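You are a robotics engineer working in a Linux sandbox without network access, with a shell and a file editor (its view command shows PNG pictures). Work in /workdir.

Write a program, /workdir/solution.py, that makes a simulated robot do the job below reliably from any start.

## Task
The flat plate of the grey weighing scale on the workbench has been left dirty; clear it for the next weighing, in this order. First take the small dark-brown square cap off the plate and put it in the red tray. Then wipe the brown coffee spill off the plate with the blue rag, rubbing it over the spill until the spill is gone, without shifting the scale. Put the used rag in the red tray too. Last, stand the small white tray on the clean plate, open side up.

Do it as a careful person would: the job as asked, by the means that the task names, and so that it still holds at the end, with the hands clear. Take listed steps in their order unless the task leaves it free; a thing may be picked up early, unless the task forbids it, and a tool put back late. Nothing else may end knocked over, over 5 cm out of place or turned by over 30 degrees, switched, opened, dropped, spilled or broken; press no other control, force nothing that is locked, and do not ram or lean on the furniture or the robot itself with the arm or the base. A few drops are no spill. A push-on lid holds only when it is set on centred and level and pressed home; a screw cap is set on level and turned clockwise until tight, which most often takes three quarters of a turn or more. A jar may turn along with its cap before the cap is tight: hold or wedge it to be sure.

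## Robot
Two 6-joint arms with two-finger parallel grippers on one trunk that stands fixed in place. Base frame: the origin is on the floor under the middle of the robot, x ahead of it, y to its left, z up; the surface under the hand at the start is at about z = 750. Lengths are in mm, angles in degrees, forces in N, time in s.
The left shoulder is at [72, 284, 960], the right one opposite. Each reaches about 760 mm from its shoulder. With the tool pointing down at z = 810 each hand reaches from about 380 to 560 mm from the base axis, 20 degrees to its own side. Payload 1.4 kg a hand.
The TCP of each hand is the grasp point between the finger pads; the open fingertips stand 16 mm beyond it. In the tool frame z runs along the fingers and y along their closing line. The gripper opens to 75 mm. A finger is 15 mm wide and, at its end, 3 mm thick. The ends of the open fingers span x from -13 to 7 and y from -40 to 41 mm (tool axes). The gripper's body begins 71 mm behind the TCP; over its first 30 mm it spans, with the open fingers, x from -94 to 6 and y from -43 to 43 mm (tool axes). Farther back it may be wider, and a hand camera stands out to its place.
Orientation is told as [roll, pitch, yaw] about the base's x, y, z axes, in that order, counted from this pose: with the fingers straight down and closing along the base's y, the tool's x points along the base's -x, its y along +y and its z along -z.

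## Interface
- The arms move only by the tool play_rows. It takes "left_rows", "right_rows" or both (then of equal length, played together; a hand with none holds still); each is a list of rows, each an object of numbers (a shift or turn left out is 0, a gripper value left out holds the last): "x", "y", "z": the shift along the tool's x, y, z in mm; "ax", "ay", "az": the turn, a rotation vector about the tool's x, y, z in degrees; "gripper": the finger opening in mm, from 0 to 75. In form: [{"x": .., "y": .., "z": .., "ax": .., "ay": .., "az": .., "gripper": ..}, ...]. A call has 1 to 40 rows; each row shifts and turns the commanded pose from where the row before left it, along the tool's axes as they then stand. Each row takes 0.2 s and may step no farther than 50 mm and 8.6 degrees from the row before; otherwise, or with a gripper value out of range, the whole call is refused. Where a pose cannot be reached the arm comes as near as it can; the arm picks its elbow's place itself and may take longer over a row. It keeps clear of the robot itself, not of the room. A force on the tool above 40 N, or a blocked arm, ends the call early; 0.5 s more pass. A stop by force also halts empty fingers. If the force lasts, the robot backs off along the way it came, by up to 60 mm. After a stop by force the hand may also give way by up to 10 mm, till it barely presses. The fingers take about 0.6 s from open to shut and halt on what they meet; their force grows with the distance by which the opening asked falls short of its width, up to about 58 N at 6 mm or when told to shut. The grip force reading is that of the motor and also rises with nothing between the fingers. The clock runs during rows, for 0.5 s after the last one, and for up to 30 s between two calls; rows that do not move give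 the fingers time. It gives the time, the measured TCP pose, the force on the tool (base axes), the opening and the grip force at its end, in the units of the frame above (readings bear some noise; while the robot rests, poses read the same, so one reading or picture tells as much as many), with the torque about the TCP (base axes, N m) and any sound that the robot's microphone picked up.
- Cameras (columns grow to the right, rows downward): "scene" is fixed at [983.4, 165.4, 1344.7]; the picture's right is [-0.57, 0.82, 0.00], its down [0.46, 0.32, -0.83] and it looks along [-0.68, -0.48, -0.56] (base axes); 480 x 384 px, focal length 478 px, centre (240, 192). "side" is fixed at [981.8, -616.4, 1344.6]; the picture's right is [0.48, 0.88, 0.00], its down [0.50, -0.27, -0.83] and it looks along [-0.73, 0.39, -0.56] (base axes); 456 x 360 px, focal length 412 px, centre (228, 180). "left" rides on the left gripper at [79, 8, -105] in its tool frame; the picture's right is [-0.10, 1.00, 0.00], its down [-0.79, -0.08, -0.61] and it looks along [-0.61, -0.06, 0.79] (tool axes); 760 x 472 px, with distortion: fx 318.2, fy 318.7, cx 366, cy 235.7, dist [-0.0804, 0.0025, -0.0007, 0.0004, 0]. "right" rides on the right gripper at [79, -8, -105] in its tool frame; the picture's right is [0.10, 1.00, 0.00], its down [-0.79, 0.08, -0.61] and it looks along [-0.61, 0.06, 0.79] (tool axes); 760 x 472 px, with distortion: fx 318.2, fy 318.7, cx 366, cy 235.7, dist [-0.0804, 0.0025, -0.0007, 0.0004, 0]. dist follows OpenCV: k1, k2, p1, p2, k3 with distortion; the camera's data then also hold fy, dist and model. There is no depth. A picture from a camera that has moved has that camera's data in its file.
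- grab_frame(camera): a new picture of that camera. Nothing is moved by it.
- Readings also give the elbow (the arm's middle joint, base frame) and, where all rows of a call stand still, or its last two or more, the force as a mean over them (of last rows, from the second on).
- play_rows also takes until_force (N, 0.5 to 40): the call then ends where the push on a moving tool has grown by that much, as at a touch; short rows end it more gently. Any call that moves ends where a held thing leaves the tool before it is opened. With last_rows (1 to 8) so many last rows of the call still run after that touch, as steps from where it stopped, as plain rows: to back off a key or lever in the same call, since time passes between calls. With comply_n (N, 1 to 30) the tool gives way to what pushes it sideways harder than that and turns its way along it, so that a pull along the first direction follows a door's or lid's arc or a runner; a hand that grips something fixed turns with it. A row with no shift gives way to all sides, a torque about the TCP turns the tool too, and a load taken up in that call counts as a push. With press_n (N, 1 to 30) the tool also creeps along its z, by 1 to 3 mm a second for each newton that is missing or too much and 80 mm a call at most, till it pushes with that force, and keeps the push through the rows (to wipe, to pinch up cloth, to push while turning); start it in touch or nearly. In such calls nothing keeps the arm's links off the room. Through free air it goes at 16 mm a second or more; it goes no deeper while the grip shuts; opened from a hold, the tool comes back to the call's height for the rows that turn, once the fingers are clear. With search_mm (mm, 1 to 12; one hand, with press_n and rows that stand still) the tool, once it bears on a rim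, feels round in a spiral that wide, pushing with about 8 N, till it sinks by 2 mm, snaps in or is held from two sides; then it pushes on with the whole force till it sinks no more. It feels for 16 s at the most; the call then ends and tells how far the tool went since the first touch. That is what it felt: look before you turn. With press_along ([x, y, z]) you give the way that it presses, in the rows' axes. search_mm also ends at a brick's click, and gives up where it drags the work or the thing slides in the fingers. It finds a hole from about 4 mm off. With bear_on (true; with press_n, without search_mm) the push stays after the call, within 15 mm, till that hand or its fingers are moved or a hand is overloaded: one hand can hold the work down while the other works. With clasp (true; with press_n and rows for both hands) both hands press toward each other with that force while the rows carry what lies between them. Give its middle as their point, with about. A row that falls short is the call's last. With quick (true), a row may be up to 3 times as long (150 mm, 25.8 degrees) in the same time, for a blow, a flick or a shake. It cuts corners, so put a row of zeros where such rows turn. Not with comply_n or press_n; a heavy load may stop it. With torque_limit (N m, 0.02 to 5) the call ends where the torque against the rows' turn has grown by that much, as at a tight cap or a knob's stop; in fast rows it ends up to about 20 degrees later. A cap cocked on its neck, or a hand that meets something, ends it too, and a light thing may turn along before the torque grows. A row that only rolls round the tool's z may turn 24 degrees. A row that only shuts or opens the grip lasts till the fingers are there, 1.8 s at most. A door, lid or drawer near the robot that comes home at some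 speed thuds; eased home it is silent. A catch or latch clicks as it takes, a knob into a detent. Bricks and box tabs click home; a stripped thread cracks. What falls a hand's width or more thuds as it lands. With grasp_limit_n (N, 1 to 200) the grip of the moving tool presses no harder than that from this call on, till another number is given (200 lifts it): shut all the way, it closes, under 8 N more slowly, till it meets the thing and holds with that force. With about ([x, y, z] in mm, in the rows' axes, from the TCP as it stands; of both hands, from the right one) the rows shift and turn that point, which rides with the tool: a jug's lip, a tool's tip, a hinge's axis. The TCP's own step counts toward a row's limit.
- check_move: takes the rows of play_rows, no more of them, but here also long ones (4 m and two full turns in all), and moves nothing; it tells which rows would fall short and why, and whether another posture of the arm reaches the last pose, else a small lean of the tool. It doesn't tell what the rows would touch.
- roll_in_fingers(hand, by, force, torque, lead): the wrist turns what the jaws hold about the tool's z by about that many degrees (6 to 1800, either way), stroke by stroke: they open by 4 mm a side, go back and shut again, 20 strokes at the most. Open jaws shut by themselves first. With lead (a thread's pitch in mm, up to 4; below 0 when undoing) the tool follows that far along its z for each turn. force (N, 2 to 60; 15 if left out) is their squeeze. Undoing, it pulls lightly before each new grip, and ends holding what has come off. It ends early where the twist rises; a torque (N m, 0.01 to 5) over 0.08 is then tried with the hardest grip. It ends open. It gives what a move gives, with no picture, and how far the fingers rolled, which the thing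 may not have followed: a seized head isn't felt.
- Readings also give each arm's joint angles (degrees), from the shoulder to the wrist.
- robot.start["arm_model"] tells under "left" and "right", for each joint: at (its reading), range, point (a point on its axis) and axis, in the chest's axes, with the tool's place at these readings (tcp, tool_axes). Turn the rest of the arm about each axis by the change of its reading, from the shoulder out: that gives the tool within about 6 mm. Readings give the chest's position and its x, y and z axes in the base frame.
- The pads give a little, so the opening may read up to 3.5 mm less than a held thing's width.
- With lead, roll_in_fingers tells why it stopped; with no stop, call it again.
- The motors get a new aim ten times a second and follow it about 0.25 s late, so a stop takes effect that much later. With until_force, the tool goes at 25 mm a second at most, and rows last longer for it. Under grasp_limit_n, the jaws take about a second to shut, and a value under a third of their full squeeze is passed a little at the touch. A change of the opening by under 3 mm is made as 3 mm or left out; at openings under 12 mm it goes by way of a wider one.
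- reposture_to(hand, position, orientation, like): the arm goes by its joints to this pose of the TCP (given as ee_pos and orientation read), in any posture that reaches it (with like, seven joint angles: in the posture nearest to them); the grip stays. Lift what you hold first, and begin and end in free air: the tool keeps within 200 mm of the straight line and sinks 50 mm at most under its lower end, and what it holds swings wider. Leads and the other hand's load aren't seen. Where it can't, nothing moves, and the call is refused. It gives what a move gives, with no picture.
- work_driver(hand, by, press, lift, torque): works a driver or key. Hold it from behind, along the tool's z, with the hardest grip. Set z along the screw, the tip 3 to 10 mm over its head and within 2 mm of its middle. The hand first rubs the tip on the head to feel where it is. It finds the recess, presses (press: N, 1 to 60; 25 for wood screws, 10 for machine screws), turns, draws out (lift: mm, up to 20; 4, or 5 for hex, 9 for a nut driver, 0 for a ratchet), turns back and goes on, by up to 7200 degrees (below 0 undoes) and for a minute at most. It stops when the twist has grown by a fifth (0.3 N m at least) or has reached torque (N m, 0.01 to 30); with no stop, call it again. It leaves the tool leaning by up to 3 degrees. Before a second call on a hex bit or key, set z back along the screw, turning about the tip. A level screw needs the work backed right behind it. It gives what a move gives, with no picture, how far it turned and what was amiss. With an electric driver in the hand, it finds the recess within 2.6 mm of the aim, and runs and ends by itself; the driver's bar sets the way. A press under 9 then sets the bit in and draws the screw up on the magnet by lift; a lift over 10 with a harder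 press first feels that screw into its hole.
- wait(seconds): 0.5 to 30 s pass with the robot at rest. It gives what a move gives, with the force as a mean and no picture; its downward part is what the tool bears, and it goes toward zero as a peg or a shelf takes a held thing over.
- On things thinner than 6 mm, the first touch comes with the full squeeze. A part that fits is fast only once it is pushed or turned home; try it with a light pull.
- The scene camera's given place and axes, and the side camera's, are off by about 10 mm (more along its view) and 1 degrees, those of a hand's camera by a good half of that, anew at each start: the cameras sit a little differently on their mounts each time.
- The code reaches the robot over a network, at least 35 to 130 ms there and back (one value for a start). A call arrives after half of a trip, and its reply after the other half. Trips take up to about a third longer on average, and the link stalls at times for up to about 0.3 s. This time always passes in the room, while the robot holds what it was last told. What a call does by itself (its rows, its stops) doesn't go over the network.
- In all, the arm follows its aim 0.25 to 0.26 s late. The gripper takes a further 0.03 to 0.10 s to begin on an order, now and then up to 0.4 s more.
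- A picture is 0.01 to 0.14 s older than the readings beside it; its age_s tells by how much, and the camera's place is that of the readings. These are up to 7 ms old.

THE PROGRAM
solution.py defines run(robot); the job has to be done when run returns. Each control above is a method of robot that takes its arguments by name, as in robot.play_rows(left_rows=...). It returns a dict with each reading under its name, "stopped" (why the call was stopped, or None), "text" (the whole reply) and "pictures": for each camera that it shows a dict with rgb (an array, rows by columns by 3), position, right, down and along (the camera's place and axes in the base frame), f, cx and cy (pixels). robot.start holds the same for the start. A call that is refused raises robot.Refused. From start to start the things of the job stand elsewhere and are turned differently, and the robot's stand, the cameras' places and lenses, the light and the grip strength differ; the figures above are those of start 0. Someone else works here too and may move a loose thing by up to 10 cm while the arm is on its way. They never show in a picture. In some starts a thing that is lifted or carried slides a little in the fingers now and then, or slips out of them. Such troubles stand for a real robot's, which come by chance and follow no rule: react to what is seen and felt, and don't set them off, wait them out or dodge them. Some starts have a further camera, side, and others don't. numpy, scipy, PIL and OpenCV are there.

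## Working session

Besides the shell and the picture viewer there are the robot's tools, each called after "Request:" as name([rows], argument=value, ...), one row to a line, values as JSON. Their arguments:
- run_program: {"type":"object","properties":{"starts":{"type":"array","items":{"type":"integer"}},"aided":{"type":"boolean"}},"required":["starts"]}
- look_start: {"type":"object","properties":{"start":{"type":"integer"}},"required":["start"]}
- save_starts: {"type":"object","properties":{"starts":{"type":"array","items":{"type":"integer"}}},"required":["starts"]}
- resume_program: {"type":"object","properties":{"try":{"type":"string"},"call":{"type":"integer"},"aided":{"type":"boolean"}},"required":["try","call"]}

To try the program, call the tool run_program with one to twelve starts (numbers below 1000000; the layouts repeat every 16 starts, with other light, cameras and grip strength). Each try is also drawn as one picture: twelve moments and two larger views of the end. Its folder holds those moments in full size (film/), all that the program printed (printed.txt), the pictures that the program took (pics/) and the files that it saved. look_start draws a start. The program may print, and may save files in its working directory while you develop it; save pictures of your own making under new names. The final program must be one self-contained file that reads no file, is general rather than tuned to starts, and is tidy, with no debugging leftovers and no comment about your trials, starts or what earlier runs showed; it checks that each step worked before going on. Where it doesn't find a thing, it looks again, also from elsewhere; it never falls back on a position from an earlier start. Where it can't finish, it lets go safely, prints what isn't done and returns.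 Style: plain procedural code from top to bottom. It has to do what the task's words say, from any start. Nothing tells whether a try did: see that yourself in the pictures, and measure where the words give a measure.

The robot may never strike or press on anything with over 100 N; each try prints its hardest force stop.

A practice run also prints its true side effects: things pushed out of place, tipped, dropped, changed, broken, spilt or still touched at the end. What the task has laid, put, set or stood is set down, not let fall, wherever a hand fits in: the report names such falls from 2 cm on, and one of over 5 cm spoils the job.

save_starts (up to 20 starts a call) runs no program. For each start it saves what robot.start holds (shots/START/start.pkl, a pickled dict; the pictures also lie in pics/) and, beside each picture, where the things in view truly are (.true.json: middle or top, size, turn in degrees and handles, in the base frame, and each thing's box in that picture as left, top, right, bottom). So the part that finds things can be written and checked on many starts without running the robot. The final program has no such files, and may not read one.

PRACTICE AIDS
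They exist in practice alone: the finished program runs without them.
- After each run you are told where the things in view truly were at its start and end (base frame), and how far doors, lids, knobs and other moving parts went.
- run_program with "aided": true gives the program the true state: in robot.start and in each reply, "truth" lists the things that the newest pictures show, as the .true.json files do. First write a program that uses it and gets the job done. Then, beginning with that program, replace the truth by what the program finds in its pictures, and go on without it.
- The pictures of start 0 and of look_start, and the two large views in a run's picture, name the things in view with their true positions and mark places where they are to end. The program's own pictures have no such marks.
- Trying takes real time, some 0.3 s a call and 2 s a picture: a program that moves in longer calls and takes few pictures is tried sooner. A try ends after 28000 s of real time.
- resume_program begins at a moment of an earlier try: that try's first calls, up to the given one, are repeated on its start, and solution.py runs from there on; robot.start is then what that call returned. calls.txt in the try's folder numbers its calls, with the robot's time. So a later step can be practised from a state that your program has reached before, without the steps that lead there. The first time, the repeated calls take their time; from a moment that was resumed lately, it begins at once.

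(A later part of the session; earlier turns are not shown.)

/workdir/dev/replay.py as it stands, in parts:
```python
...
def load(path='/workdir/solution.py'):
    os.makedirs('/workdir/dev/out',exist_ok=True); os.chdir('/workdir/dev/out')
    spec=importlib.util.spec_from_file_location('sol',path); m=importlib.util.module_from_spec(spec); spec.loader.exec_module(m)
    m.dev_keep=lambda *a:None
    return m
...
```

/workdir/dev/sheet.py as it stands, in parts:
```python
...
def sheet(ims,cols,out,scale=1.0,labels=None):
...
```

Request:
run_program(starts=[145,146,160,163,165,166,168,170,173,177], aided=false)

```text
start 145: the program ran to its end; ended at 278 s after 200 calls; force stops 0; side effects: none; picture: runs/037_start145/film.png
truly, at the start (base frame, mm): square bottle cap middle [205.0, 300.0, 781.0], turned 61.0 degrees; reject tray middle [247.0, 124.0, 767.0], turned -48.0 degrees; cleaning rag middle [375.0, 245.0, 751.0], its own corners [[261.0, 242.0, 751.0], [374.0, 134.0, 751.0], [485.0, 245.0, 753.0], [371.0, 354.0, 751.0]], 100% lying open; weighing tray middle [55.0, 501.0, 760.0], turned -7.0 degrees; kitchen scale pan top [204.0, 345.0, 768.0], turned -45.0 degrees; kitchen scale middle [191.0, 332.0, 759.0], turned -45.0 degrees; kitchen scale tare button middle [169.0, 233.0, 769.0], slid to -0.0 (shut 0.0, open 2.0); middle press air lever middle [145.0, 614.0, 794.0], turned to 0.0 degrees (shut 90.0, open 0.0); wand stem middle [483.0, 574.0, 763.0], turned 20.0 degrees; wand stem middle [458.0, 616.0, 763.0], turned -68.0 degrees; parts tray middle [488.0, 615.0, 762.0], turned -48.0 degrees; right press trigger middle [583.0, 192.0, 785.0], slid to -0.0 (shut 0.0, open 3.0); wand stem middle [452.0, 645.0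, 763.0], turned -61.0 degrees; wand stem middle [514.0, 631.0, 763.0], turned 39.0 degrees; hex key middle [375.0, 714.0, 752.0], turned 35.0 degrees
truly, at the end (base frame, mm): square bottle cap middle [226.0, 108.0, 767.0], turned 132.0 degrees; reject tray middle [247.0, 124.0, 767.0], turned -49.0 degrees; cleaning rag middle [262.0, 142.0, 771.0], its own corners [[240.0, 162.0, 755.0], [284.0, 86.0, 756.0], [315.0, 152.0, 785.0], [262.0, 165.0, 755.0]], 29% lying open; weighing tray middle [221.0, 351.0, 778.0], turned -91.0 degrees; kitchen scale pan top [204.0, 345.0, 768.0], turned -45.0 degrees; kitchen scale middle [191.0, 332.0, 759.0], turned -45.0 degrees; kitchen scale tare button middle [169.0, 233.0, 769.0], slid to -0.0 (shut 0.0, open 2.0); staking pin middle [563.0, 265.0, 796.0], slid to -0.0 (shut 0.0, open 6.0); right press trigger middle [583.0, 192.0, 785.0], slid to -0.0 (shut 0.0, open 3.0); wand stem middle [483.0, 574.0, 763.0], turned 20.0 degrees; staking pin middle [657.0, 170.0, 796.0], slid to -0.0 (shut 0.0, open 6.0); wand stem middle [458.0, 616.0, 763.0], turned -68.0 degrees; parts tray middle [488.0, 615.0, 762.0], turned -48.0 degrees; middle press air lever middle [145.0, 614.0, 794.0], turned to 0.0 degrees (shut 90.0, open 0.0); wand stem middle [452.0, 645.0, 763.0], turned -61.0 degrees; wand stem middle [514.0, 631.0, 763.0], turned 39.0 degrees
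truly, parts that move: kitchen scale tare button slides from 0 (shut) to 2 (open) mm: -0 at the start, -0 to -0 on the way, -0 at the end; middle press air lever turns from 90 (shut) to 0 (open) degrees: 0 at the start, 0 to 0 on the way, 0 at the end; right press trigger slides from 0 (shut) to 3 (open) mm: -0 at the start, -0 to -0 on the way, -0 at the end; staking pin slides from 0 (shut) to 6 (open) mm: -0 at the start, -0 to -0 on the way, -0 at the end; middle press trigger slides from 0 (shut) to 3 (open) mm: -0 at the start, -0 to -0 on the way, -0 at the end
Setback while trying to stand the white tray on the plate: the white tray has moved
Done: cap and rag are in the red tray, and the white tray stands on the clean plate.

start 146: the program ran to its end; ended at 282 s after 220 calls; force stops 0; side effects: none; picture: runs/037_start146/film.png
truly, at the start (base frame, mm): square bottle cap middle [365.0, -314.0, 781.0], turned -4.0 degrees; reject tray middle [220.0, -235.0, 767.0], turned 180.0 degrees; cleaning rag middle [207.0, -388.0, 751.0], its own corners [[287.0, -306.0, 751.0], [130.0, -309.0, 751.0], [130.0, -466.0, 753.0], [288.0, -463.0, 751.0]], 100% lying open; weighing tray middle [620.0, -405.0, 760.0], turned 49.0 degrees; kitchen scale pan top [400.0, -338.0, 768.0], turned 180.0 degrees; kitchen scale tare button middle [345.0, -234.0, 769.0], slid to -0.0 (shut 0.0, open 2.0); kitchen scale middle [400.0, -320.0, 759.0], turned 180.0 degrees; right press trigger middle [23.0, -498.0, 785.0], slid to -0.0 (shut 0.0, open 3.0); wand stem middle [364.0, -698.0, 763.0], turned -115.0 degrees; wand stem middle [412.0, -710.0, 763.0], turned 157.0 degrees; parts tray middle [390.0, -730.0, 762.0], turned 177.0 degrees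; wand stem middle [436.0, -726.0, 763.0], turned 164.0 degrees; middle press air lever middle [632.0, -487.0, 794.0], turned to 0.0 degrees (shut 90.0, open 0.0); wand stem middle [382.0, -760.0, 763.0], turned -96.0 degrees; flocked tip middle [222.0, -780.0, 757.0], turned 71.0 degrees; flocked tip middle [218.0, -797.0, 757.0], turned 43.0 degrees
truly, at the end (base frame, mm): square bottle cap middle [245.0, -208.0, 767.0], turned 91.0 degrees; reject tray middle [220.0, -235.0, 767.0], turned 180.0 degrees; cleaning rag middle [227.0, -243.0, 768.0], its own corners [[288.0, -205.0, 761.0], [217.0, -203.0, 766.0], [185.0, -256.0, 758.0], [281.0, -286.0, 755.0]], 31% lying open; weighing tray middle [404.0, -338.0, 778.0], turned 1.0 degrees; kitchen scale pan top [400.0, -338.0, 768.0], turned 180.0 degrees; kitchen scale middle [400.0, -320.0, 759.0], turned 180.0 degrees; kitchen scale tare button middle [345.0, -234.0, 769.0], slid to -0.0 (shut 0.0, open 2.0); wand stem middle [364.0, -698.0, 763.0], turned -115.0 degrees; middle press air lever middle [632.0, -487.0, 794.0], turned to 0.0 degrees (shut 90.0, open 0.0); wand stem middle [412.0, -710.0, 763.0], turned 157.0 degrees; parts tray middle [390.0, -730.0, 762.0], turned 177.0 degrees; wand stem middle [436.0, -726.0, 763.0], turned 164.0 degrees; wand stem middle [382.0, -760.0, 763.0], turned -96.0 degrees; hex key middle [540.0, -720.0, 752.0], turned -100.0 degrees; right press trigger middle [23.0, -498.0, 785.0], slid to -0.0 (shut 0.0, open 3.0); tip tray middle [215.0, -800.0, 757.0], turned -90.0 degrees
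truly, parts that move: kitchen scale tare button slides from 0 (shut) to 2 (open) mm: -0 at the start, -0 to -0 on the way, -0 at the end; right press trigger slides from 0 (shut) to 3 (open) mm: -0 at the start, -0 to -0 on the way, -0 at the end; middle press air lever turns from 90 (shut) to 0 (open) degrees: 0 at the start, 0 to 0 on the way, 0 at the end; staking pin slides from 0 (shut) to 6 (open) mm: -0 at the start, -0 to -0 on the way, -0 at the end
Setback while trying to stand the white tray on the plate: stopped in row 4 (right hand): the held thing left the tool; the commanded pose is now the measured one
Done: cap and rag are in the red tray, and the white tray stands on the clean plate.

start 160: the program ran to its end; ended at 247 s after 177 calls; force stops 0; side effects: none; picture: runs/037_start160/film.png
truly, at the start (base frame, mm): square bottle cap middle [412.0, -303.0, 781.0], turned 47.0 degrees; reject tray middle [270.0, -235.0, 767.0], turned 180.0 degrees; cleaning rag middle [257.0, -388.0, 751.0], its own corners [[337.0, -306.0, 751.0], [180.0, -309.0, 751.0], [180.0, -466.0, 753.0], [338.0, -463.0, 751.0]], 100% lying open; weighing tray middle [663.0, -336.0, 760.0], turned -138.0 degrees; kitchen scale pan top [450.0, -338.0, 768.0], turned 180.0 degrees; kitchen scale tare button middle [395.0, -234.0, 769.0], slid to -0.0 (shut 0.0, open 2.0); kitchen scale middle [450.0, -320.0, 759.0], turned 180.0 degrees; right press trigger middle [73.0, -498.0, 785.0], slid to -0.0 (shut 0.0, open 3.0); middle press air lever middle [682.0, -487.0, 794.0], turned to 0.0 degrees (shut 90.0, open 0.0); wand stem middle [414.0, -698.0, 763.0], turned -115.0 degrees
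truly, at the end (base frame, mm): square bottle cap middle [270.0, -215.0, 767.0], turned -180.0 degrees; reject tray middle [270.0, -235.0, 767.0], turned 180.0 degrees; cleaning rag middle [269.0, -247.0, 767.0], its own corners [[340.0, -197.0, 756.0], [241.0, -212.0, 756.0], [199.0, -269.0, 755.0], [320.0, -286.0, 755.0]], 36% lying open; weighing tray middle [456.0, -342.0, 778.0], turned -93.0 degrees; kitchen scale pan top [450.0, -338.0, 768.0], turned 180.0 degrees; kitchen scale tare button middle [395.0, -234.0, 769.0], slid to -0.0 (shut 0.0, open 2.0); kitchen scale middle [450.0, -320.0, 759.0], turned 180.0 degrees; right press trigger middle [73.0, -498.0, 785.0], slid to -0.0 (shut 0.0, open 3.0); middle press air lever middle [682.0, -487.0, 794.0], turned to 0.0 degrees (shut 90.0, open 0.0)
truly, parts that move: kitchen scale tare button slides from 0 (shut) to 2 (open) mm: -0 at the start, -0 to -0 on the way, -0 at the end; right press trigger slides from 0 (shut) to 3 (open) mm: -0 at the start, -0 to -0 on the way, -0 at the end; middle press air lever turns from 90 (shut) to 0 (open) degrees: 0 at the start, 0 to 0 on the way, 0 at the end; staking pin slides from 0 (shut) to 6 (open) mm: -0 at the start, -0 to -0 on the way, -0 at the end; middle press trigger slides from 0 (shut) to 3 (open) mm: -0 at the start, -0 to -0 on the way, -0 at the end
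Done: cap and rag are in the red tray, and the white tray stands on the clean plate.

start 163: the program ran to its end; ended at 241 s after 168 calls; force stops 0; side effects: none; picture: runs/037_start163/film.png
truly, at the start (base frame, mm): square bottle cap middle [395.0, -285.0, 781.0], turned -101.0 degrees; reject tray middle [270.0, -235.0, 767.0], turned -180.0 degrees; cleaning rag middle [258.0, -388.0, 751.0], its own corners [[337.0, -306.0, 751.0], [180.0, -309.0, 751.0], [181.0, -466.0, 753.0], [338.0, -463.0, 751.0]], 100% lying open; weighing tray middle [629.0, -341.0, 760.0], turned -75.0 degrees; kitchen scale pan top [450.0, -338.0, 768.0], turned -180.0 degrees; kitchen scale tare button middle [395.0, -234.0, 769.0], slid to -0.0 (shut 0.0, open 2.0); kitchen scale middle [450.0, -320.0, 759.0], turned -180.0 degrees; staking pin middle [139.0, -535.0, 796.0], slid to -0.0 (shut 0.0, open 6.0); right press trigger middle [73.0, -498.0, 785.0], slid to -0.0 (shut 0.0, open 3.0)
truly, at the end (base frame, mm): square bottle cap middle [268.0, -209.0, 767.0], turned 0.0 degrees; reject tray middle [270.0, -235.0, 767.0], turned 180.0 degrees; cleaning rag middle [270.0, -242.0, 765.0], its own corners [[341.0, -200.0, 764.0], [214.0, -218.0, 761.0], [203.0, -251.0, 757.0], [332.0, -265.0, 755.0]], 40% lying open; weighing tray middle [454.0, -338.0, 778.0], turned -89.0 degrees; kitchen scale pan top [450.0, -338.0, 768.0], turned -180.0 degrees; kitchen scale middle [450.0, -320.0, 759.0], turned -180.0 degrees; kitchen scale tare button middle [395.0, -234.0, 769.0], slid to -0.0 (shut 0.0, open 2.0); wand stem middle [414.0, -697.0, 763.0], turned -115.0 degrees; middle press air lever middle [682.0, -486.0, 794.0], turned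 to 0.0 degrees (shut 90.0, open 0.0); wand stem middle [462.0, -710.0, 763.0], turned 157.0 degrees; parts tray middle [440.0, -730.0, 762.0], turned 177.0 degrees; wand stem middle [487.0, -726.0, 763.0], turned 164.0 degrees; wand stem middle [433.0, -760.0, 763.0], turned -96.0 degrees; hex key middle [590.0, -720.0, 752.0], turned -100.0 degrees; flocked tip middle [272.0, -780.0, 757.0], turned 71.0 degrees; flocked tip middle [269.0, -796.0, 757.0], turned 43.0 degrees
truly, parts that move: kitchen scale tare button slides from 0 (shut) to 2 (open) mm: -0 at the start, -0 to -0 on the way, -0 at the end; staking pin slides from 0 (shut) to 6 (open) mm: -0 at the start, -0 to -0 on the way, -0 at the end; right press trigger slides from 0 (shut) to 3 (open) mm: -0 at the start, -0 to -0 on the way, -0 at the end; middle press air lever turns from 90 (shut) to 0 (open) degrees: 0 at the start, 0 to 0 on the way, 0 at the end
Done: cap and rag are in the red tray, and the white tray stands on the clean plate.

start 165: the program ran to its end; ended at 250 s after 197 calls; force stops 0; side effects: none; picture: runs/037_start165/film.png
truly, at the start (base frame, mm): square bottle cap middle [402.0, -313.0, 781.0], turned -84.0 degrees; reject tray middle [270.0, -235.0, 767.0], turned -180.0 degrees; cleaning rag middle [258.0, -388.0, 751.0], its own corners [[337.0, -306.0, 751.0], [180.0, -309.0, 751.0], [181.0, -466.0, 753.0], [338.0, -463.0, 751.0]], 100% lying open; weighing tray middle [608.0, -435.0, 760.0], turned 98.0 degrees; kitchen scale pan top [450.0, -338.0, 768.0], turned -180.0 degrees; staking pin middle [139.0, -535.0, 796.0], slid to -0.0 (shut 0.0, open 6.0); right press trigger middle [73.0, -498.0, 785.0], slid to -0.0 (shut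 0.0, open 3.0); kitchen scale middle [450.0, -320.0, 759.0], turned -180.0 degrees; kitchen scale tare button middle [395.0, -234.0, 769.0], slid to -0.0 (shut 0.0, open 2.0); wand stem middle [414.0, -697.0, 763.0], turned -115.0 degrees; wand stem middle [462.0, -710.0, 763.0], turned 157.0 degrees; parts tray middle [440.0, -730.0, 762.0], turned 177.0 degrees; flocked tip middle [272.0, -780.0, 757.0], turned 71.0 degrees; wand stem middle [487.0, -726.0, 763.0], turned 164.0 degrees; wand stem middle [433.0, -760.0, 763.0], turned -96.0 degrees; flocked tip middle [269.0, -796.0, 757.0], turned 43.0 degrees
truly, at the end (base frame, mm): square bottle cap middle [275.0, -205.0, 767.0], turned 1.0 degrees; reject tray middle [270.0, -235.0, 767.0], turned 180.0 degrees; cleaning rag middle [278.0, -246.0, 767.0], its own corners [[234.0, -194.0, 755.0], [235.0, -259.0, 763.0], [324.0, -254.0, 755.0], [303.0, -202.0, 755.0]], 32% lying open; weighing tray middle [454.0, -336.0, 778.0], turned 178.0 degrees; kitchen scale pan top [450.0, -338.0, 768.0], turned -180.0 degrees; kitchen scale tare button middle [395.0, -234.0, 769.0], slid to -0.0 (shut 0.0, open 2.0); kitchen scale middle [450.0, -320.0, 759.0], turned -180.0 degrees; right press trigger middle [73.0, -498.0, 785.0], slid to -0.0 (shut 0.0, open 3.0); middle press air lever middle [682.0, -486.0, 794.0], turned to 0.0 degrees (shut 90.0, open 0.0)
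truly, parts that move: staking pin slides from 0 (shut) to 6 (open) mm: -0 at the start, -0 to -0 on the way, -0 at the end; right press trigger slides from 0 (shut) to 3 (open) mm: -0 at the start, -0 to -0 on the way, -0 at the end; kitchen scale tare button slides from 0 (shut) to 2 (open) mm: -0 at the start, -0 to -0 on the way, -0 at the end; middle press air lever turns from 90 (shut) to 0 (open) degrees: 0 at the start, 0 to 0 on the way, 0 at the end
Done: cap and rag are in the red tray, and the white tray stands on the clean plate.

start 166: the program ran to its end; ended at 228 s after 164 calls; force stops 0; side effects: none; picture: runs/037_start166/film.png
truly, at the start (base frame, mm): square bottle cap middle [411.0, -293.0, 781.0], turned 136.0 degrees; reject tray middle [270.0, -235.0, 767.0], turned -180.0 degrees; cleaning rag middle [258.0, -388.0, 751.0], its own corners [[337.0, -306.0, 751.0], [180.0, -309.0, 751.0], [181.0, -466.0, 753.0], [338.0, -463.0, 751.0]], 100% lying open; weighing tray middle [621.0, -370.0, 760.0], turned -9.0 degrees; kitchen scale pan top [450.0, -338.0, 768.0], turned -180.0 degrees; kitchen scale tare button middle [395.0, -234.0, 769.0], slid to -0.0 (shut 0.0, open 2.0); staking pin middle [139.0, -535.0, 796.0], slid to -0.0 (shut 0.0, open 6.0); kitchen scale middle [450.0, -320.0, 759.0], turned -180.0 degrees; right press trigger middle [73.0, -498.0, 785.0], slid to -0.0 (shut 0.0, open 3.0)
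truly, at the end (base frame, mm): square bottle cap middle [270.0, -207.0, 767.0], turned -177.0 degrees; reject tray middle [270.0, -235.0, 767.0], turned 180.0 degrees; cleaning rag middle [269.0, -250.0, 771.0], its own corners [[209.0, -240.0, 755.0], [224.0, -280.0, 756.0], [329.0, -295.0, 788.0], [329.0, -246.0, 757.0]], 32% lying open; weighing tray middle [450.0, -339.0, 778.0], turned 0.0 degrees; kitchen scale pan top [450.0, -338.0, 768.0], turned -180.0 degrees; kitchen scale middle [450.0, -320.0, 759.0], turned -180.0 degrees; kitchen scale tare button middle [395.0, -234.0, 769.0], slid to -0.0 (shut 0.0, open 2.0); wand stem middle [414.0, -697.0, 763.0], turned -115.0 degrees; middle press air lever middle [682.0, -486.0, 794.0], turned to 0.0 degrees (shut 90.0, open 0.0); wand stem middle [462.0, -710.0, 763.0], turned 157.0 degrees; parts tray middle [440.0, -730.0, 762.0], turned 177.0 degrees; wand stem middle [487.0, -726.0, 763.0], turned 164.0 degrees; wand stem middle [433.0, -760.0, 763.0], turned -96.0 degrees; hex key middle [590.0, -720.0, 752.0], turned -100.0 degrees; right press trigger middle [73.0, -498.0, 785.0], slid to -0.0 (shut 0.0, open 3.0); tip tray middle [265.0, -800.0, 757.0], turned -90.0 degrees
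truly, parts that move: kitchen scale tare button slides from 0 (shut) to 2 (open) mm: -0 at the start, -0 to -0 on the way, -0 at the end; staking pin slides from 0 (shut) to 6 (open) mm: -0 at the start, -0 to -0 on the way, -0 at the end; right press trigger slides from 0 (shut) to 3 (open) mm: -0 at the start, -0 to -0 on the way, -0 at the end; middle press air lever turns from 90 (shut) to 0 (open) degrees: 0 at the start, 0 to 0 on the way, 0 at the end
Done: cap and rag are in the red tray, and the white tray stands on the clean plate.

start 168: the program ran to its end; ended at 231 s after 169 calls; force stops 0; side effects: none; picture: runs/037_start168/film.png
truly, at the start (base frame, mm): square bottle cap middle [386.0, -314.0, 781.0], turned 172.0 degrees; reject tray middle [270.0, -235.0, 767.0], turned -180.0 degrees; cleaning rag middle [258.0, -388.0, 751.0], its own corners [[337.0, -306.0, 751.0], [180.0, -309.0, 751.0], [181.0, -466.0, 753.0], [338.0, -463.0, 751.0]], 100% lying open; weighing tray middle [668.0, -384.0, 760.0], turned -137.0 degrees; kitchen scale pan top [450.0, -338.0, 768.0], turned -180.0 degrees; kitchen scale tare button middle [395.0, -234.0, 769.0], slid to -0.0 (shut 0.0, open 2.0); kitchen scale middle [450.0, -320.0, 759.0], turned -180.0 degrees; staking pin middle [139.0, -535.0, 796.0], slid to -0.0 (shut 0.0, open 6.0); right press trigger middle [73.0, -498.0, 785.0], slid to -0.0 (shut 0.0, open 3.0)
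truly, at the end (base frame, mm): square bottle cap middle [274.0, -204.0, 767.0], turned -89.0 degrees; reject tray middle [270.0, -235.0, 767.0], turned 180.0 degrees; cleaning rag middle [266.0, -246.0, 769.0], its own corners [[340.0, -255.0, 755.0], [199.0, -231.0, 759.0], [201.0, -274.0, 757.0], [319.0, -273.0, 773.0]], 24% lying open; weighing tray middle [448.0, -336.0, 778.0], turned -95.0 degrees; kitchen scale pan top [450.0, -338.0, 768.0], turned -180.0 degrees; kitchen scale tare button middle [395.0, -234.0, 769.0], slid to -0.0 (shut 0.0, open 2.0); kitchen scale middle [450.0, -320.0, 759.0], turned -180.0 degrees; right press trigger middle [73.0, -498.0, 785.0], slid to -0.0 (shut 0.0, open 3.0); middle press air lever middle [682.0, -486.0, 794.0], turned to 0.0 degrees (shut 90.0, open 0.0)
truly, parts that move: kitchen scale tare button slides from 0 (shut) to 2 (open) mm: -0 at the start, -0 to -0 on the way, -0 at the end; staking pin slides from 0 (shut) to 6 (open) mm: -0 at the start, -0 to -0 on the way, -0 at the end; right press trigger slides from 0 (shut) to 3 (open) mm: -0 at the start, -0 to -0 on the way, -0 at the end; middle press air lever turns from 90 (shut) to 0 (open) degrees: 0 at the start, 0 to 0 on the way, 0 at the end; middle press trigger slides from 0 (shut) to 3 (open) mm: -0 at the start, -0 to -0 on the way, -0 at the end
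Done: cap and rag are in the red tray, and the white tray stands on the clean plate.

start 170: the program ran to its end; ended at 255 s after 190 calls; force stops 0; side effects: none; picture: runs/037_start170/film.png
truly, at the start (base frame, mm): square bottle cap middle [414.0, -303.0, 781.0], turned -172.0 degrees; reject tray middle [270.0, -235.0, 767.0], turned -180.0 degrees; cleaning rag middle [258.0, -388.0, 751.0], its own corners [[337.0, -306.0, 751.0], [180.0, -309.0, 751.0], [181.0, -466.0, 753.0], [338.0, -463.0, 751.0]], 100% lying open; weighing tray middle [692.0, -275.0, 760.0], turned -46.0 degrees; kitchen scale pan top [450.0, -338.0, 768.0], turned -180.0 degrees; kitchen scale tare button middle [395.0, -234.0, 769.0], slid to -0.0 (shut 0.0, open 2.0); kitchen scale middle [450.0, -320.0, 759.0], turned -180.0 degrees; staking pin middle [139.0, -535.0, 796.0], slid to -0.0 (shut 0.0, open 6.0); right press trigger middle [73.0, -498.0, 785.0], slid to -0.0 (shut 0.0, open 3.0)
truly, at the end (base frame, mm): square bottle cap middle [270.0, -208.0, 767.0], turned -88.0 degrees; reject tray middle [270.0, -235.0, 767.0], turned 180.0 degrees; cleaning rag middle [268.0, -240.0, 767.0], its own corners [[337.0, -195.0, 755.0], [237.0, -209.0, 756.0], [200.0, -250.0, 755.0], [322.0, -276.0, 755.0]], 34% lying open; weighing tray middle [450.0, -344.0, 778.0], turned -83.0 degrees; kitchen scale pan top [450.0, -338.0, 768.0], turned -180.0 degrees; kitchen scale middle [450.0, -320.0, 759.0], turned -180.0 degrees; kitchen scale tare button middle [395.0, -234.0, 769.0], slid to -0.0 (shut 0.0, open 2.0); wand stem middle [414.0, -697.0, 763.0], turned -115.0 degrees; middle press air lever middle [682.0, -486.0, 794.0], turned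 to 0.0 degrees (shut 90.0, open 0.0); wand stem middle [462.0, -710.0, 763.0], turned 157.0 degrees; parts tray middle [440.0, -730.0, 762.0], turned 177.0 degrees; wand stem middle [487.0, -726.0, 763.0], turned 164.0 degrees; wand stem middle [433.0, -760.0, 763.0], turned -96.0 degrees; hex key middle [590.0, -720.0, 752.0], turned -100.0 degrees; right press trigger middle [73.0, -498.0, 785.0], slid to -0.0 (shut 0.0, open 3.0); flocked tip middle [272.0, -780.0, 757.0], turned 71.0 degrees
truly, parts that move: kitchen scale tare button slides from 0 (shut) to 2 (open) mm: -0 at the start, -0 to -0 on the way, -0 at the end; staking pin slides from 0 (shut) to 6 (open) mm: -0 at the start, -0 to -0 on the way, -0 at the end; right press trigger slides from 0 (shut) to 3 (open) mm: -0 at the start, -0 to -0 on the way, -0 at the end; middle press air lever turns from 90 (shut) to 0 (open) degrees: 0 at the start, 0 to 0 on the way, 0 at the end
Done: cap and rag are in the red tray, and the white tray stands on the clean plate.

start 173: the program ran to its end; ended at 236 s after 170 calls; force stops 0; side effects: none; picture: runs/037_start173/film.png
truly, at the start (base frame, mm): square bottle cap middle [396.0, -320.0, 781.0], turned 130.0 degrees; reject tray middle [270.0, -235.0, 767.0], turned -180.0 degrees; cleaning rag middle [258.0, -388.0, 751.0], its own corners [[337.0, -306.0, 751.0], [180.0, -309.0, 751.0], [181.0, -466.0, 753.0], [338.0, -463.0, 751.0]], 100% lying open; weighing tray middle [694.0, -276.0, 760.0], turned 41.0 degrees; kitchen scale pan top [450.0, -338.0, 768.0], turned -180.0 degrees; kitchen scale tare button middle [395.0, -234.0, 769.0], slid to -0.0 (shut 0.0, open 2.0); kitchen scale middle [450.0,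 -320.0, 759.0], turned -180.0 degrees; staking pin middle [139.0, -535.0, 796.0], slid to -0.0 (shut 0.0, open 6.0); right press trigger middle [73.0, -498.0, 785.0], slid to -0.0 (shut 0.0, open 3.0)
truly, at the end (base frame, mm): square bottle cap middle [269.0, -210.0, 767.0], turned 180.0 degrees; reject tray middle [270.0, -235.0, 767.0], turned 180.0 degrees; cleaning rag middle [265.0, -246.0, 766.0], its own corners [[199.0, -247.0, 767.0], [235.0, -285.0, 757.0], [331.0, -268.0, 755.0], [326.0, -249.0, 756.0]], 28% lying open; weighing tray middle [449.0, -339.0, 778.0], turned 0.0 degrees; kitchen scale pan top [450.0, -338.0, 768.0], turned -180.0 degrees; kitchen scale middle [450.0, -320.0, 759.0], turned -180.0 degrees; kitchen scale tare button middle [395.0, -234.0, 769.0], slid to -0.0 (shut 0.0, open 2.0); wand stem middle [414.0, -697.0, 763.0], turned -115.0 degrees; middle press air lever middle [682.0, -486.0, 794.0], turned to 0.0 degrees (shut 90.0, open 0.0); wand stem middle [462.0, -710.0, 763.0], turned 157.0 degrees; parts tray middle [440.0, -730.0, 762.0], turned 177.0 degrees; wand stem middle [487.0, -726.0, 763.0], turned 164.0 degrees; staking pin middle [139.0, -535.0, 796.0], slid to -0.0 (shut 0.0, open 6.0); wand stem middle [433.0, -760.0, 763.0], turned -96.0 degrees; hex key middle [590.0, -720.0, 752.0], turned -100.0 degrees; right press trigger middle [73.0, -498.0, 785.0], slid to -0.0 (shut 0.0, open 3.0)
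truly, parts that move: kitchen scale tare button slides from 0 (shut) to 2 (open) mm: -0 at the start, -0 to -0 on the way, -0 at the end; staking pin slides from 0 (shut) to 6 (open) mm: -0 at the start, -0 to -0 on the way, -0 at the end; right press trigger slides from 0 (shut) to 3 (open) mm: -0 at the start, -0 to -0 on the way, -0 at the end; middle press air lever turns from 90 (shut) to 0 (open) degrees: 0 at the start, 0 to 0 on the way, 0 at the end; middle press trigger slides from 0 (shut) to 3 (open) mm: -0 at the start, -0 to -0 on the way, -0 at the end
Done: cap and rag are in the red tray, and the white tray stands on the clean plate.

start 177: the program ran to its end; ended at 298 s after 207 calls; force stops 0; side effects: none; picture: runs/037_start177/film.png
truly, at the start (base frame, mm): square bottle cap middle [205.0, 300.0, 781.0], turned 61.0 degrees; reject tray middle [247.0, 124.0, 767.0], turned -48.0 degrees; cleaning rag middle [375.0, 245.0, 751.0], its own corners [[261.0, 242.0, 751.0], [374.0, 134.0, 751.0], [485.0, 245.0, 753.0], [371.0, 354.0, 751.0]], 100% lying open; weighing tray middle [55.0, 501.0, 760.0], turned -7.0 degrees; kitchen scale pan top [204.0, 345.0, 768.0], turned -45.0 degrees; kitchen scale middle [191.0, 332.0, 759.0], turned -45.0 degrees; middle press air lever middle [145.0, 614.0, 794.0], turned to 0.0 degrees (shut 90.0, open 0.0); wand stem middle [483.0, 574.0, 763.0], turned 20.0 degrees; wand stem middle [458.0, 616.0, 763.0], turned -68.0 degrees; kitchen scale tare button middle [169.0, 233.0, 769.0], slid to -0.0 (shut 0.0, open 2.0); parts tray middle [488.0, 615.0, 762.0], turned -48.0 degrees; wand stem middle [452.0, 645.0, 763.0], turned -61.0 degrees; wand stem middle [514.0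, 631.0, 763.0], turned 39.0 degrees; hex key middle [375.0, 714.0, 752.0], turned 35.0 degrees; staking pin middle [563.0, 265.0, 796.0], slid to -0.0 (shut 0.0, open 6.0); right press trigger middle [583.0, 192.0, 785.0], slid to -0.0 (shut 0.0, open 3.0)
truly, at the end (base frame, mm): square bottle cap middle [224.0, 102.0, 767.0], turned 133.0 degrees; reject tray middle [247.0, 124.0, 767.0], turned -48.0 degrees; cleaning rag middle [247.0, 129.0, 767.0], its own corners [[180.0, 160.0, 775.0], [284.0, 85.0, 755.0], [303.0, 130.0, 755.0], [213.0, 179.0, 755.0]], 36% lying open; weighing tray middle [220.0, 350.0, 778.0], turned -90.0 degrees; kitchen scale pan top [204.0, 345.0, 768.0], turned -45.0 degrees; kitchen scale middle [191.0, 332.0, 759.0], turned -45.0 degrees; kitchen scale tare button middle [169.0, 233.0, 769.0], slid to -0.0 (shut 0.0, open 2.0); staking pin middle [563.0, 265.0, 796.0], slid to -0.0 (shut 0.0, open 6.0); right press trigger middle [583.0, 192.0, 785.0], slid to -0.0 (shut 0.0, open 3.0); wand stem middle [483.0, 574.0, 763.0], turned 20.0 degrees; staking pin middle [657.0, 170.0, 796.0], slid to -0.0 (shut 0.0, open 6.0); wand stem middle [458.0, 616.0, 763.0], turned -68.0 degrees; parts tray middle [488.0, 615.0, 762.0], turned -48.0 degrees; middle press air lever middle [145.0, 614.0, 794.0], turned to 0.0 degrees (shut 90.0, open 0.0); wand stem middle [452.0, 645.0, 763.0], turned -61.0 degrees; wand stem middle [514.0, 631.0, 763.0], turned 39.0 degrees
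truly, parts that move: middle press air lever turns from 90 (shut) to 0 (open) degrees: 0 at the start, 0 to 0 on the way, 0 at the end; kitchen scale tare button slides from 0 (shut) to 2 (open) mm: -0 at the start, -0 to -0 on the way, -0 at the end; staking pin slides from 0 (shut) to 6 (open) mm: -0 at the start, -0 to -0 on the way, -0 at the end; right press trigger slides from 0 (shut) to 3 (open) mm: -0 at the start, -0 to -0 on the way, -0 at the end; middle press trigger slides from 0 (shut) to 3 (open) mm: -0 at the start, -0 to -0 on the way, -0 at the end
Done: cap and rag are in the red tray, and the white tray stands on the clean plate.
```

```bash
cd /workdir; ls runs/037_start145 runs/037_start145/film; ls runs/037_start145/pics | head -100 | tr '\n' ' '; echo; cat dev/sheet.py; head -30 runs/037_start145/calls.txt | cut -c1-200
```

```text
runs/037_start145:
calls.txt
film
film.png
pics
printed.txt
solution.py

runs/037_start145/film:
00_0s.png
01_19s.png
02_38s.png
03_62s.png
04_81s.png
05_97s.png
06_115s.png
07_140s.png
08_168s.png
09_211s.png
10_250s.png
11_278s.png
000_left.json 000_left.png 000_right.json 000_right.png 000_scene.json 000_scene.png 000_side.json 000_side.png 005_left.json 005_left.png 010_left.json 010_left.png 015_left.json 015_left.png 016_left.json 016_left.png 022_left.json 022_left.png 023_left.json 023_left.png 029_left.json 029_left.png 030_left.json 030_left.png 031_left.json 031_left.png 036_left.json 036_left.png 043_left.json 043_left.png 045_left.json 045_left.png 049_left.json 049_left.png 056_left.json 056_left.png 067_left.json 067_left.png 069_left.json 069_left.png 076_left.json 076_left.png 077_left.json 077_left.png 081_left.json 081_left.png 088_left.json 088_left.png 090_left.json 090_left.png 102_left.json 102_left.png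 106_left.json 106_left.png 111_left.json 111_left.png 123_left.json 123_left.png 128_left.json 128_left.png 129_left.json 129_left.png 133_left.json 133_left.png 145_left.json 145_left.png 150_left.json 150_left.png 165_left.json 165_left.png 166_left.json 166_left.png 172_left.json 172_left.png 173_left.json 173_left.png 178_left.json 178_left.png 181_left.json 181_left.png 184_left.json 184_left.png 187_left.json 187_left.png 190_left.json 190_left.png 192_left.json 192_left.png 201_left.json 201_left.png 204_left.json 204_left.png 206_left.json 206_left.png 211_left.json 211_left.png 218_left.json 218_left.png 234_left.json 234_left.png 
import cv2,numpy as np,sys,glob
def sheet(ims,cols,out,scale=1.0,labels=None):
    ims=[cv2.resize(i,None,fx=scale,fy=scale,interpolation=cv2.INTER_AREA if scale<1 else cv2.INTER_CUBIC) for i in ims]
    h=max(i.shape[0] for i in ims);w=max(i.shape[1] for i in ims)
    rows=(len(ims)+cols-1)//cols
    M=np.zeros((rows*h,cols*w,3),np.uint8)
    for k,i in enumerate(ims):
        i=np.ascontiguousarray(i)
        cv2.putText(i,str(labels[k] if labels else k),(4,16),0,0.5,(0,255,255),1)
        M[k//cols*h:k//cols*h+i.shape[0],k%cols*w:k%cols*w+i.shape[1]]=i
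    cv2.imwrite(out,M)
if __name__=='__main__':
    cols=int(sys.argv[1]);sc=float(sys.argv[2]);fs=sys.argv[3:]
    sheet([cv2.imread(f) for f in fs],cols,'dev/t.png',sc,[f.split('/')[-1][:-4] for f in fs])
1 3.2 s check_move
2 5.4 s play_rows
3 7.0 s play_rows
4 7.3 s grab_frame
5 7.9 s check_move
6 10.9 s play_rows
7 12.1 s play_rows
8 12.2 s grab_frame
9 15.8 s check_move
10 18.8 s play_rows
11 20.0 s play_rows
12 20.1 s grab_frame
13 23.3 s grab_frame
14 24.9 s check_move
15 27.1 s play_rows
16 28.9 s play_rows
17 29.7 s play_rows
18 29.8 s grab_frame
19 31.1 s grab_frame
20 32.8 s check_move
21 35.8 s play_rows
22 37.6 s play_rows
23 37.7 s grab_frame
24 38.6 s grab_frame
25 39.9 s grab_frame
26 41.2 s check_move
27 43.0 s play_rows
28 43.8 s play_rows
29 43.9 s grab_frame
30 46.1 s play_rows
```

View /workdir/runs/037_start145/film.png

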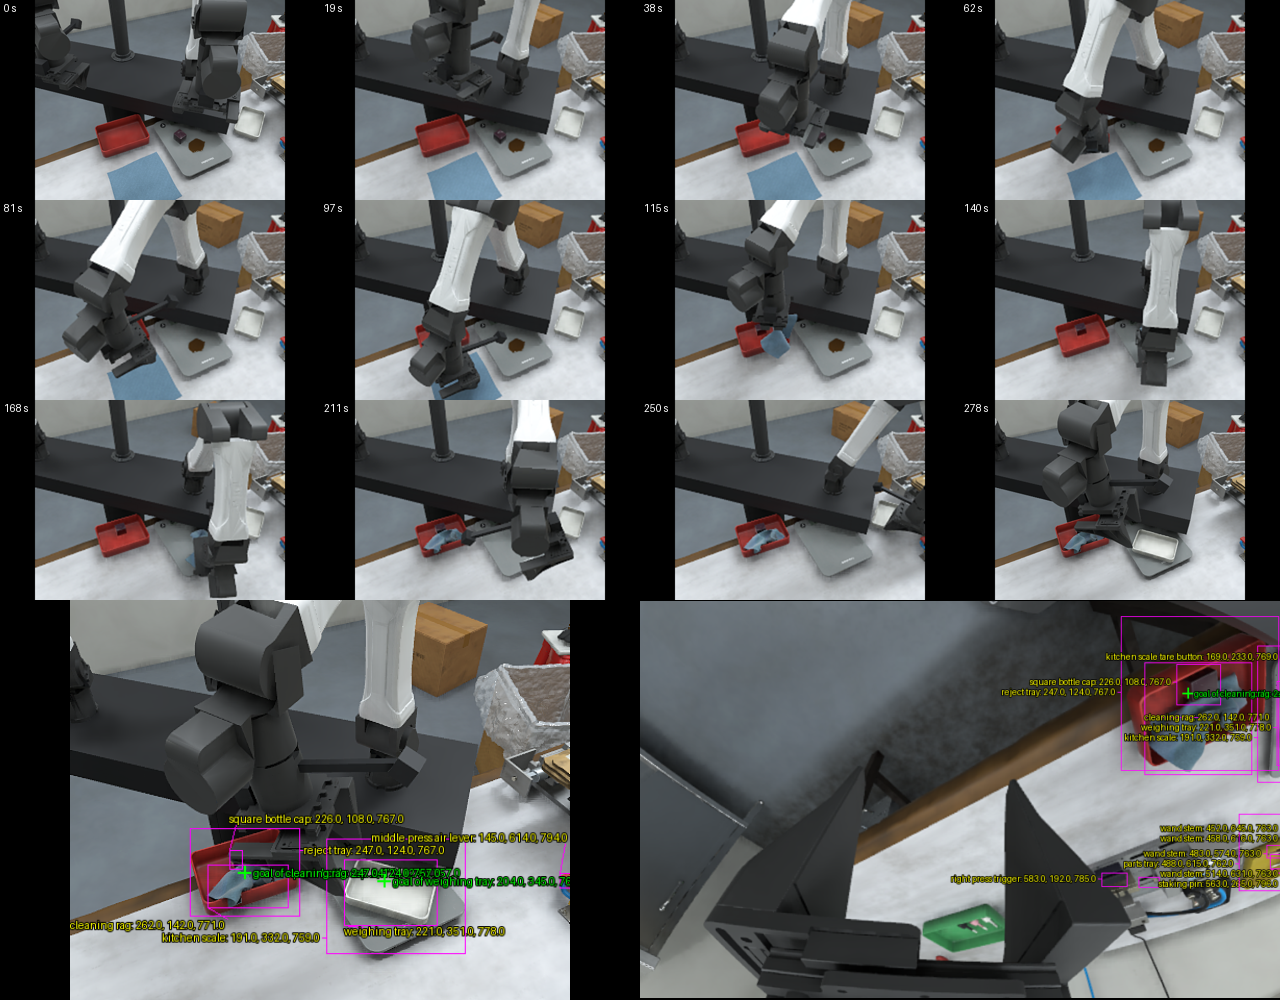

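```bash
cd /workdir && cat runs/037_start146/pics/$(ls runs/037_start146/pics | grep json | tail -1); echo; grep -n "" runs/037_start146/calls.txt | tail -5
cat > dev/after_wipe.py <<'EOF'
# For each try: the hand-camera picture that sees the bare plate best after the rag has been put away, and the last picture.
import sys,glob,json,cv2,numpy as np,os
sys.path.insert(0,'dev')
from sheet import sheet
run=sys.argv[1]
ims=[];labels=[];last=[];ll=[]
for d in sorted(glob.glob(f'runs/{run}_start*'),key=lambda d:int(d.split('start')[1])):
    k=int(d.split('start')[1]); lay=k%16
    pan={1:(204,345),2:(400,-338)}.get(lay,(450,-338)); hand='left' if lay==1 else 'right'
    fs=sorted(glob.glob(f'{d}/pics/*_{hand}.png'))
    cand=[]
    for i,f in enumerate(fs):
        j=json.load(open(f[:-4]+'.json'))
        P=np.array(j['position']);R=np.array([j['right'],j['down'],j['along']])
        q=R@(np.array([*pan,768])-P)
        if q[2]<=0: continue
        u=q[:2]/q[2]*j['f']+[j['cx'],j['cy']]
        cand.append((i,f,u,q[2]))
    n=len(fs)
    print(k,[(os.path.basename(f)[:3],int(u[0]),int(u[1])) for i,f,u,z in cand if i>0.55*n and 40<u[0]<720 and 30<u[1]<440])
EOF
python3 dev/after_wipe.py 037
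```

```text
{"position": [291.0, -475.1, 994.2], "right": [-0.0798, 0.9967, -0.0158], "down": [0.7837, 0.0725, 0.617], "along": [0.616, 0.037, -0.7869], "f": 318.2, "cx": 366.0, "cy": 235.7, "fy": 318.7, "dist": [-0.0804, 0.0025, -0.0007, 0.0004, 0], "model": "radial", "age_s": 0.042}
216:216 278.5 s play_rows
217:217 279.1 s check_move
218:218 281.3 s play_rows
219:219 282.3 s play_rows
220:220 282.3 s grab_frame
145 [('128', 495, 55), ('129', 495, 55), ('133', 359, 122), ('145', 364, 136), ('172', 584, 57), ('173', 584, 57), ('178', 236, 227), ('181', 236, 228), ('184', 182, 375), ('187', 157, 429), ('190', 196, 366), ('192', 195, 364), ('201', 115, 32), ('204', 53, 31), ('218', 476, 133), ('234', 231, 134)]
146 [('127', 386, 124), ('140', 389, 123), ('144', 349, 331), ('149', 230, 323), ('161', 327, 279), ('162', 327, 279), ('167', 366, 150), ('168', 366, 150), ('171', 339, 103), ('172', 339, 103), ('174', 339, 103), ('239', 298, 157), ('254', 533, 179)]
160 [('115', 381, 134), ('120', 237, 80), ('121', 237, 80), ('125', 383, 133), ('136', 378, 137), ('140', 367, 330), ('145', 251, 303), ('156', 342, 301), ('157', 342, 301), ('161', 360, 155), ('162', 360, 156), ('165', 358, 156), ('188', 480, 185), ('209', 138, 167)]
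163 [('114', 240, 73), ('115', 239, 73), ('119', 383, 136), ('132', 388, 133), ('136', 361, 331), ('141', 254, 289), ('152', 339, 338), ('153', 339, 338), ('158', 360, 157), ('159', 360, 157), ('161', 359, 157), ('182', 252, 153), ('199', 524, 181)]
165 [('112', 389, 119), ('125', 381, 118), ('130', 237, 59), ('131', 238, 59), ('134', 377, 125), ('147', 383, 117), ('156', 251, 285), ('168', 345, 327), ('169', 345, 327), ('174', 364, 145), ('175', 364, 145), ('178', 331, 97), ('179', 331, 96), ('181', 329, 96), ('211', 453, 141), ('229', 135, 156)]
166 [('107', 255, 127), ('108', 255, 127), ('109', 255, 127), ('114', 385, 122), ('125', 393, 121), ('134', 267, 283), ('146', 356, 292), ('147', 356, 292), ('152', 371, 146), ('153', 371, 146), ('155', 369, 146), ('176', 302, 160), ('193', 535, 162)]
168 [('107', 382, 134), ('111', 251, 135), ('112', 251, 135), ('116', 384, 131), ('129', 388, 130), ('138', 259, 291), ('150', 346, 293), ('151', 346, 293), ('156', 364, 159), ('157', 364, 160), ('159', 363, 162), ('182', 483, 171), ('199', 147, 156)]
170 [('119', 251, 140), ('120', 250, 140), ('124', 384, 132), ('137', 389, 134), ('146', 263, 298), ('158', 337, 346), ('159', 337, 346), ('164', 366, 154), ('165', 366, 155), ('168', 346, 58), ('169', 346, 58), ('206', 252, 163), ('222', 521, 176)]
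173 [('109', 240, 69), ('113', 378, 114), ('126', 394, 118), ('135', 248, 314), ('148', 354, 291), ('149', 354, 291), ('153', 371, 146), ('154', 371, 145), ('156', 371, 145), ('183', 294, 153), ('200', 546, 150)]
177 [('128', 554, 57), ('132', 358, 126), ('145', 366, 136), ('149', 498, 49), ('150', 498, 49), ('155', 362, 124), ('166', 366, 134), ('191', 181, 145), ('192', 181, 145), ('208', 183, 370), ('211', 159, 422), ('217', 183, 418), ('225', 276, 192), ('242', 547, 192)]
```

```bash
cd /workdir && python3 - <<'EOF'
import sys,cv2,numpy as np
sys.path.insert(0,'dev')
from sheet import sheet
sel={145:('178',236,227),146:('167',366,150),160:('161',360,155),163:('158',360,157),165:('174',364,145),166:('152',371,146),168:('156',364,159),170:('164',366,154),173:('153',371,146),177:('191',181,145)}
ims=[];lab=[]
for k,(n,u,v) in sel.items():
    h='left' if k%16==1 else 'right'
    im=cv2.imread(f'runs/037_start{k}/pics/{n}_{h}.png')
    x=int(np.clip(u-150,0,460));y=int(np.clip(v-120,0,232))
    ims.append(im[y:y+240,x:x+300]);lab.append(f'{k}/{n}')
sheet(ims,4,'dev/t.png',1.1,lab)
ims=[];lab=[]
import glob
for k in sel:
    f=sorted(glob.glob(f'runs/037_start{k}/film/*.png'))[-1]
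    ims.append(cv2.imread(f));lab.append(str(k))
print(ims[0].shape)
sheet(ims,4,'dev/t2.png',0.8,lab)
EOF
```

```text
(400, 640, 3)
```

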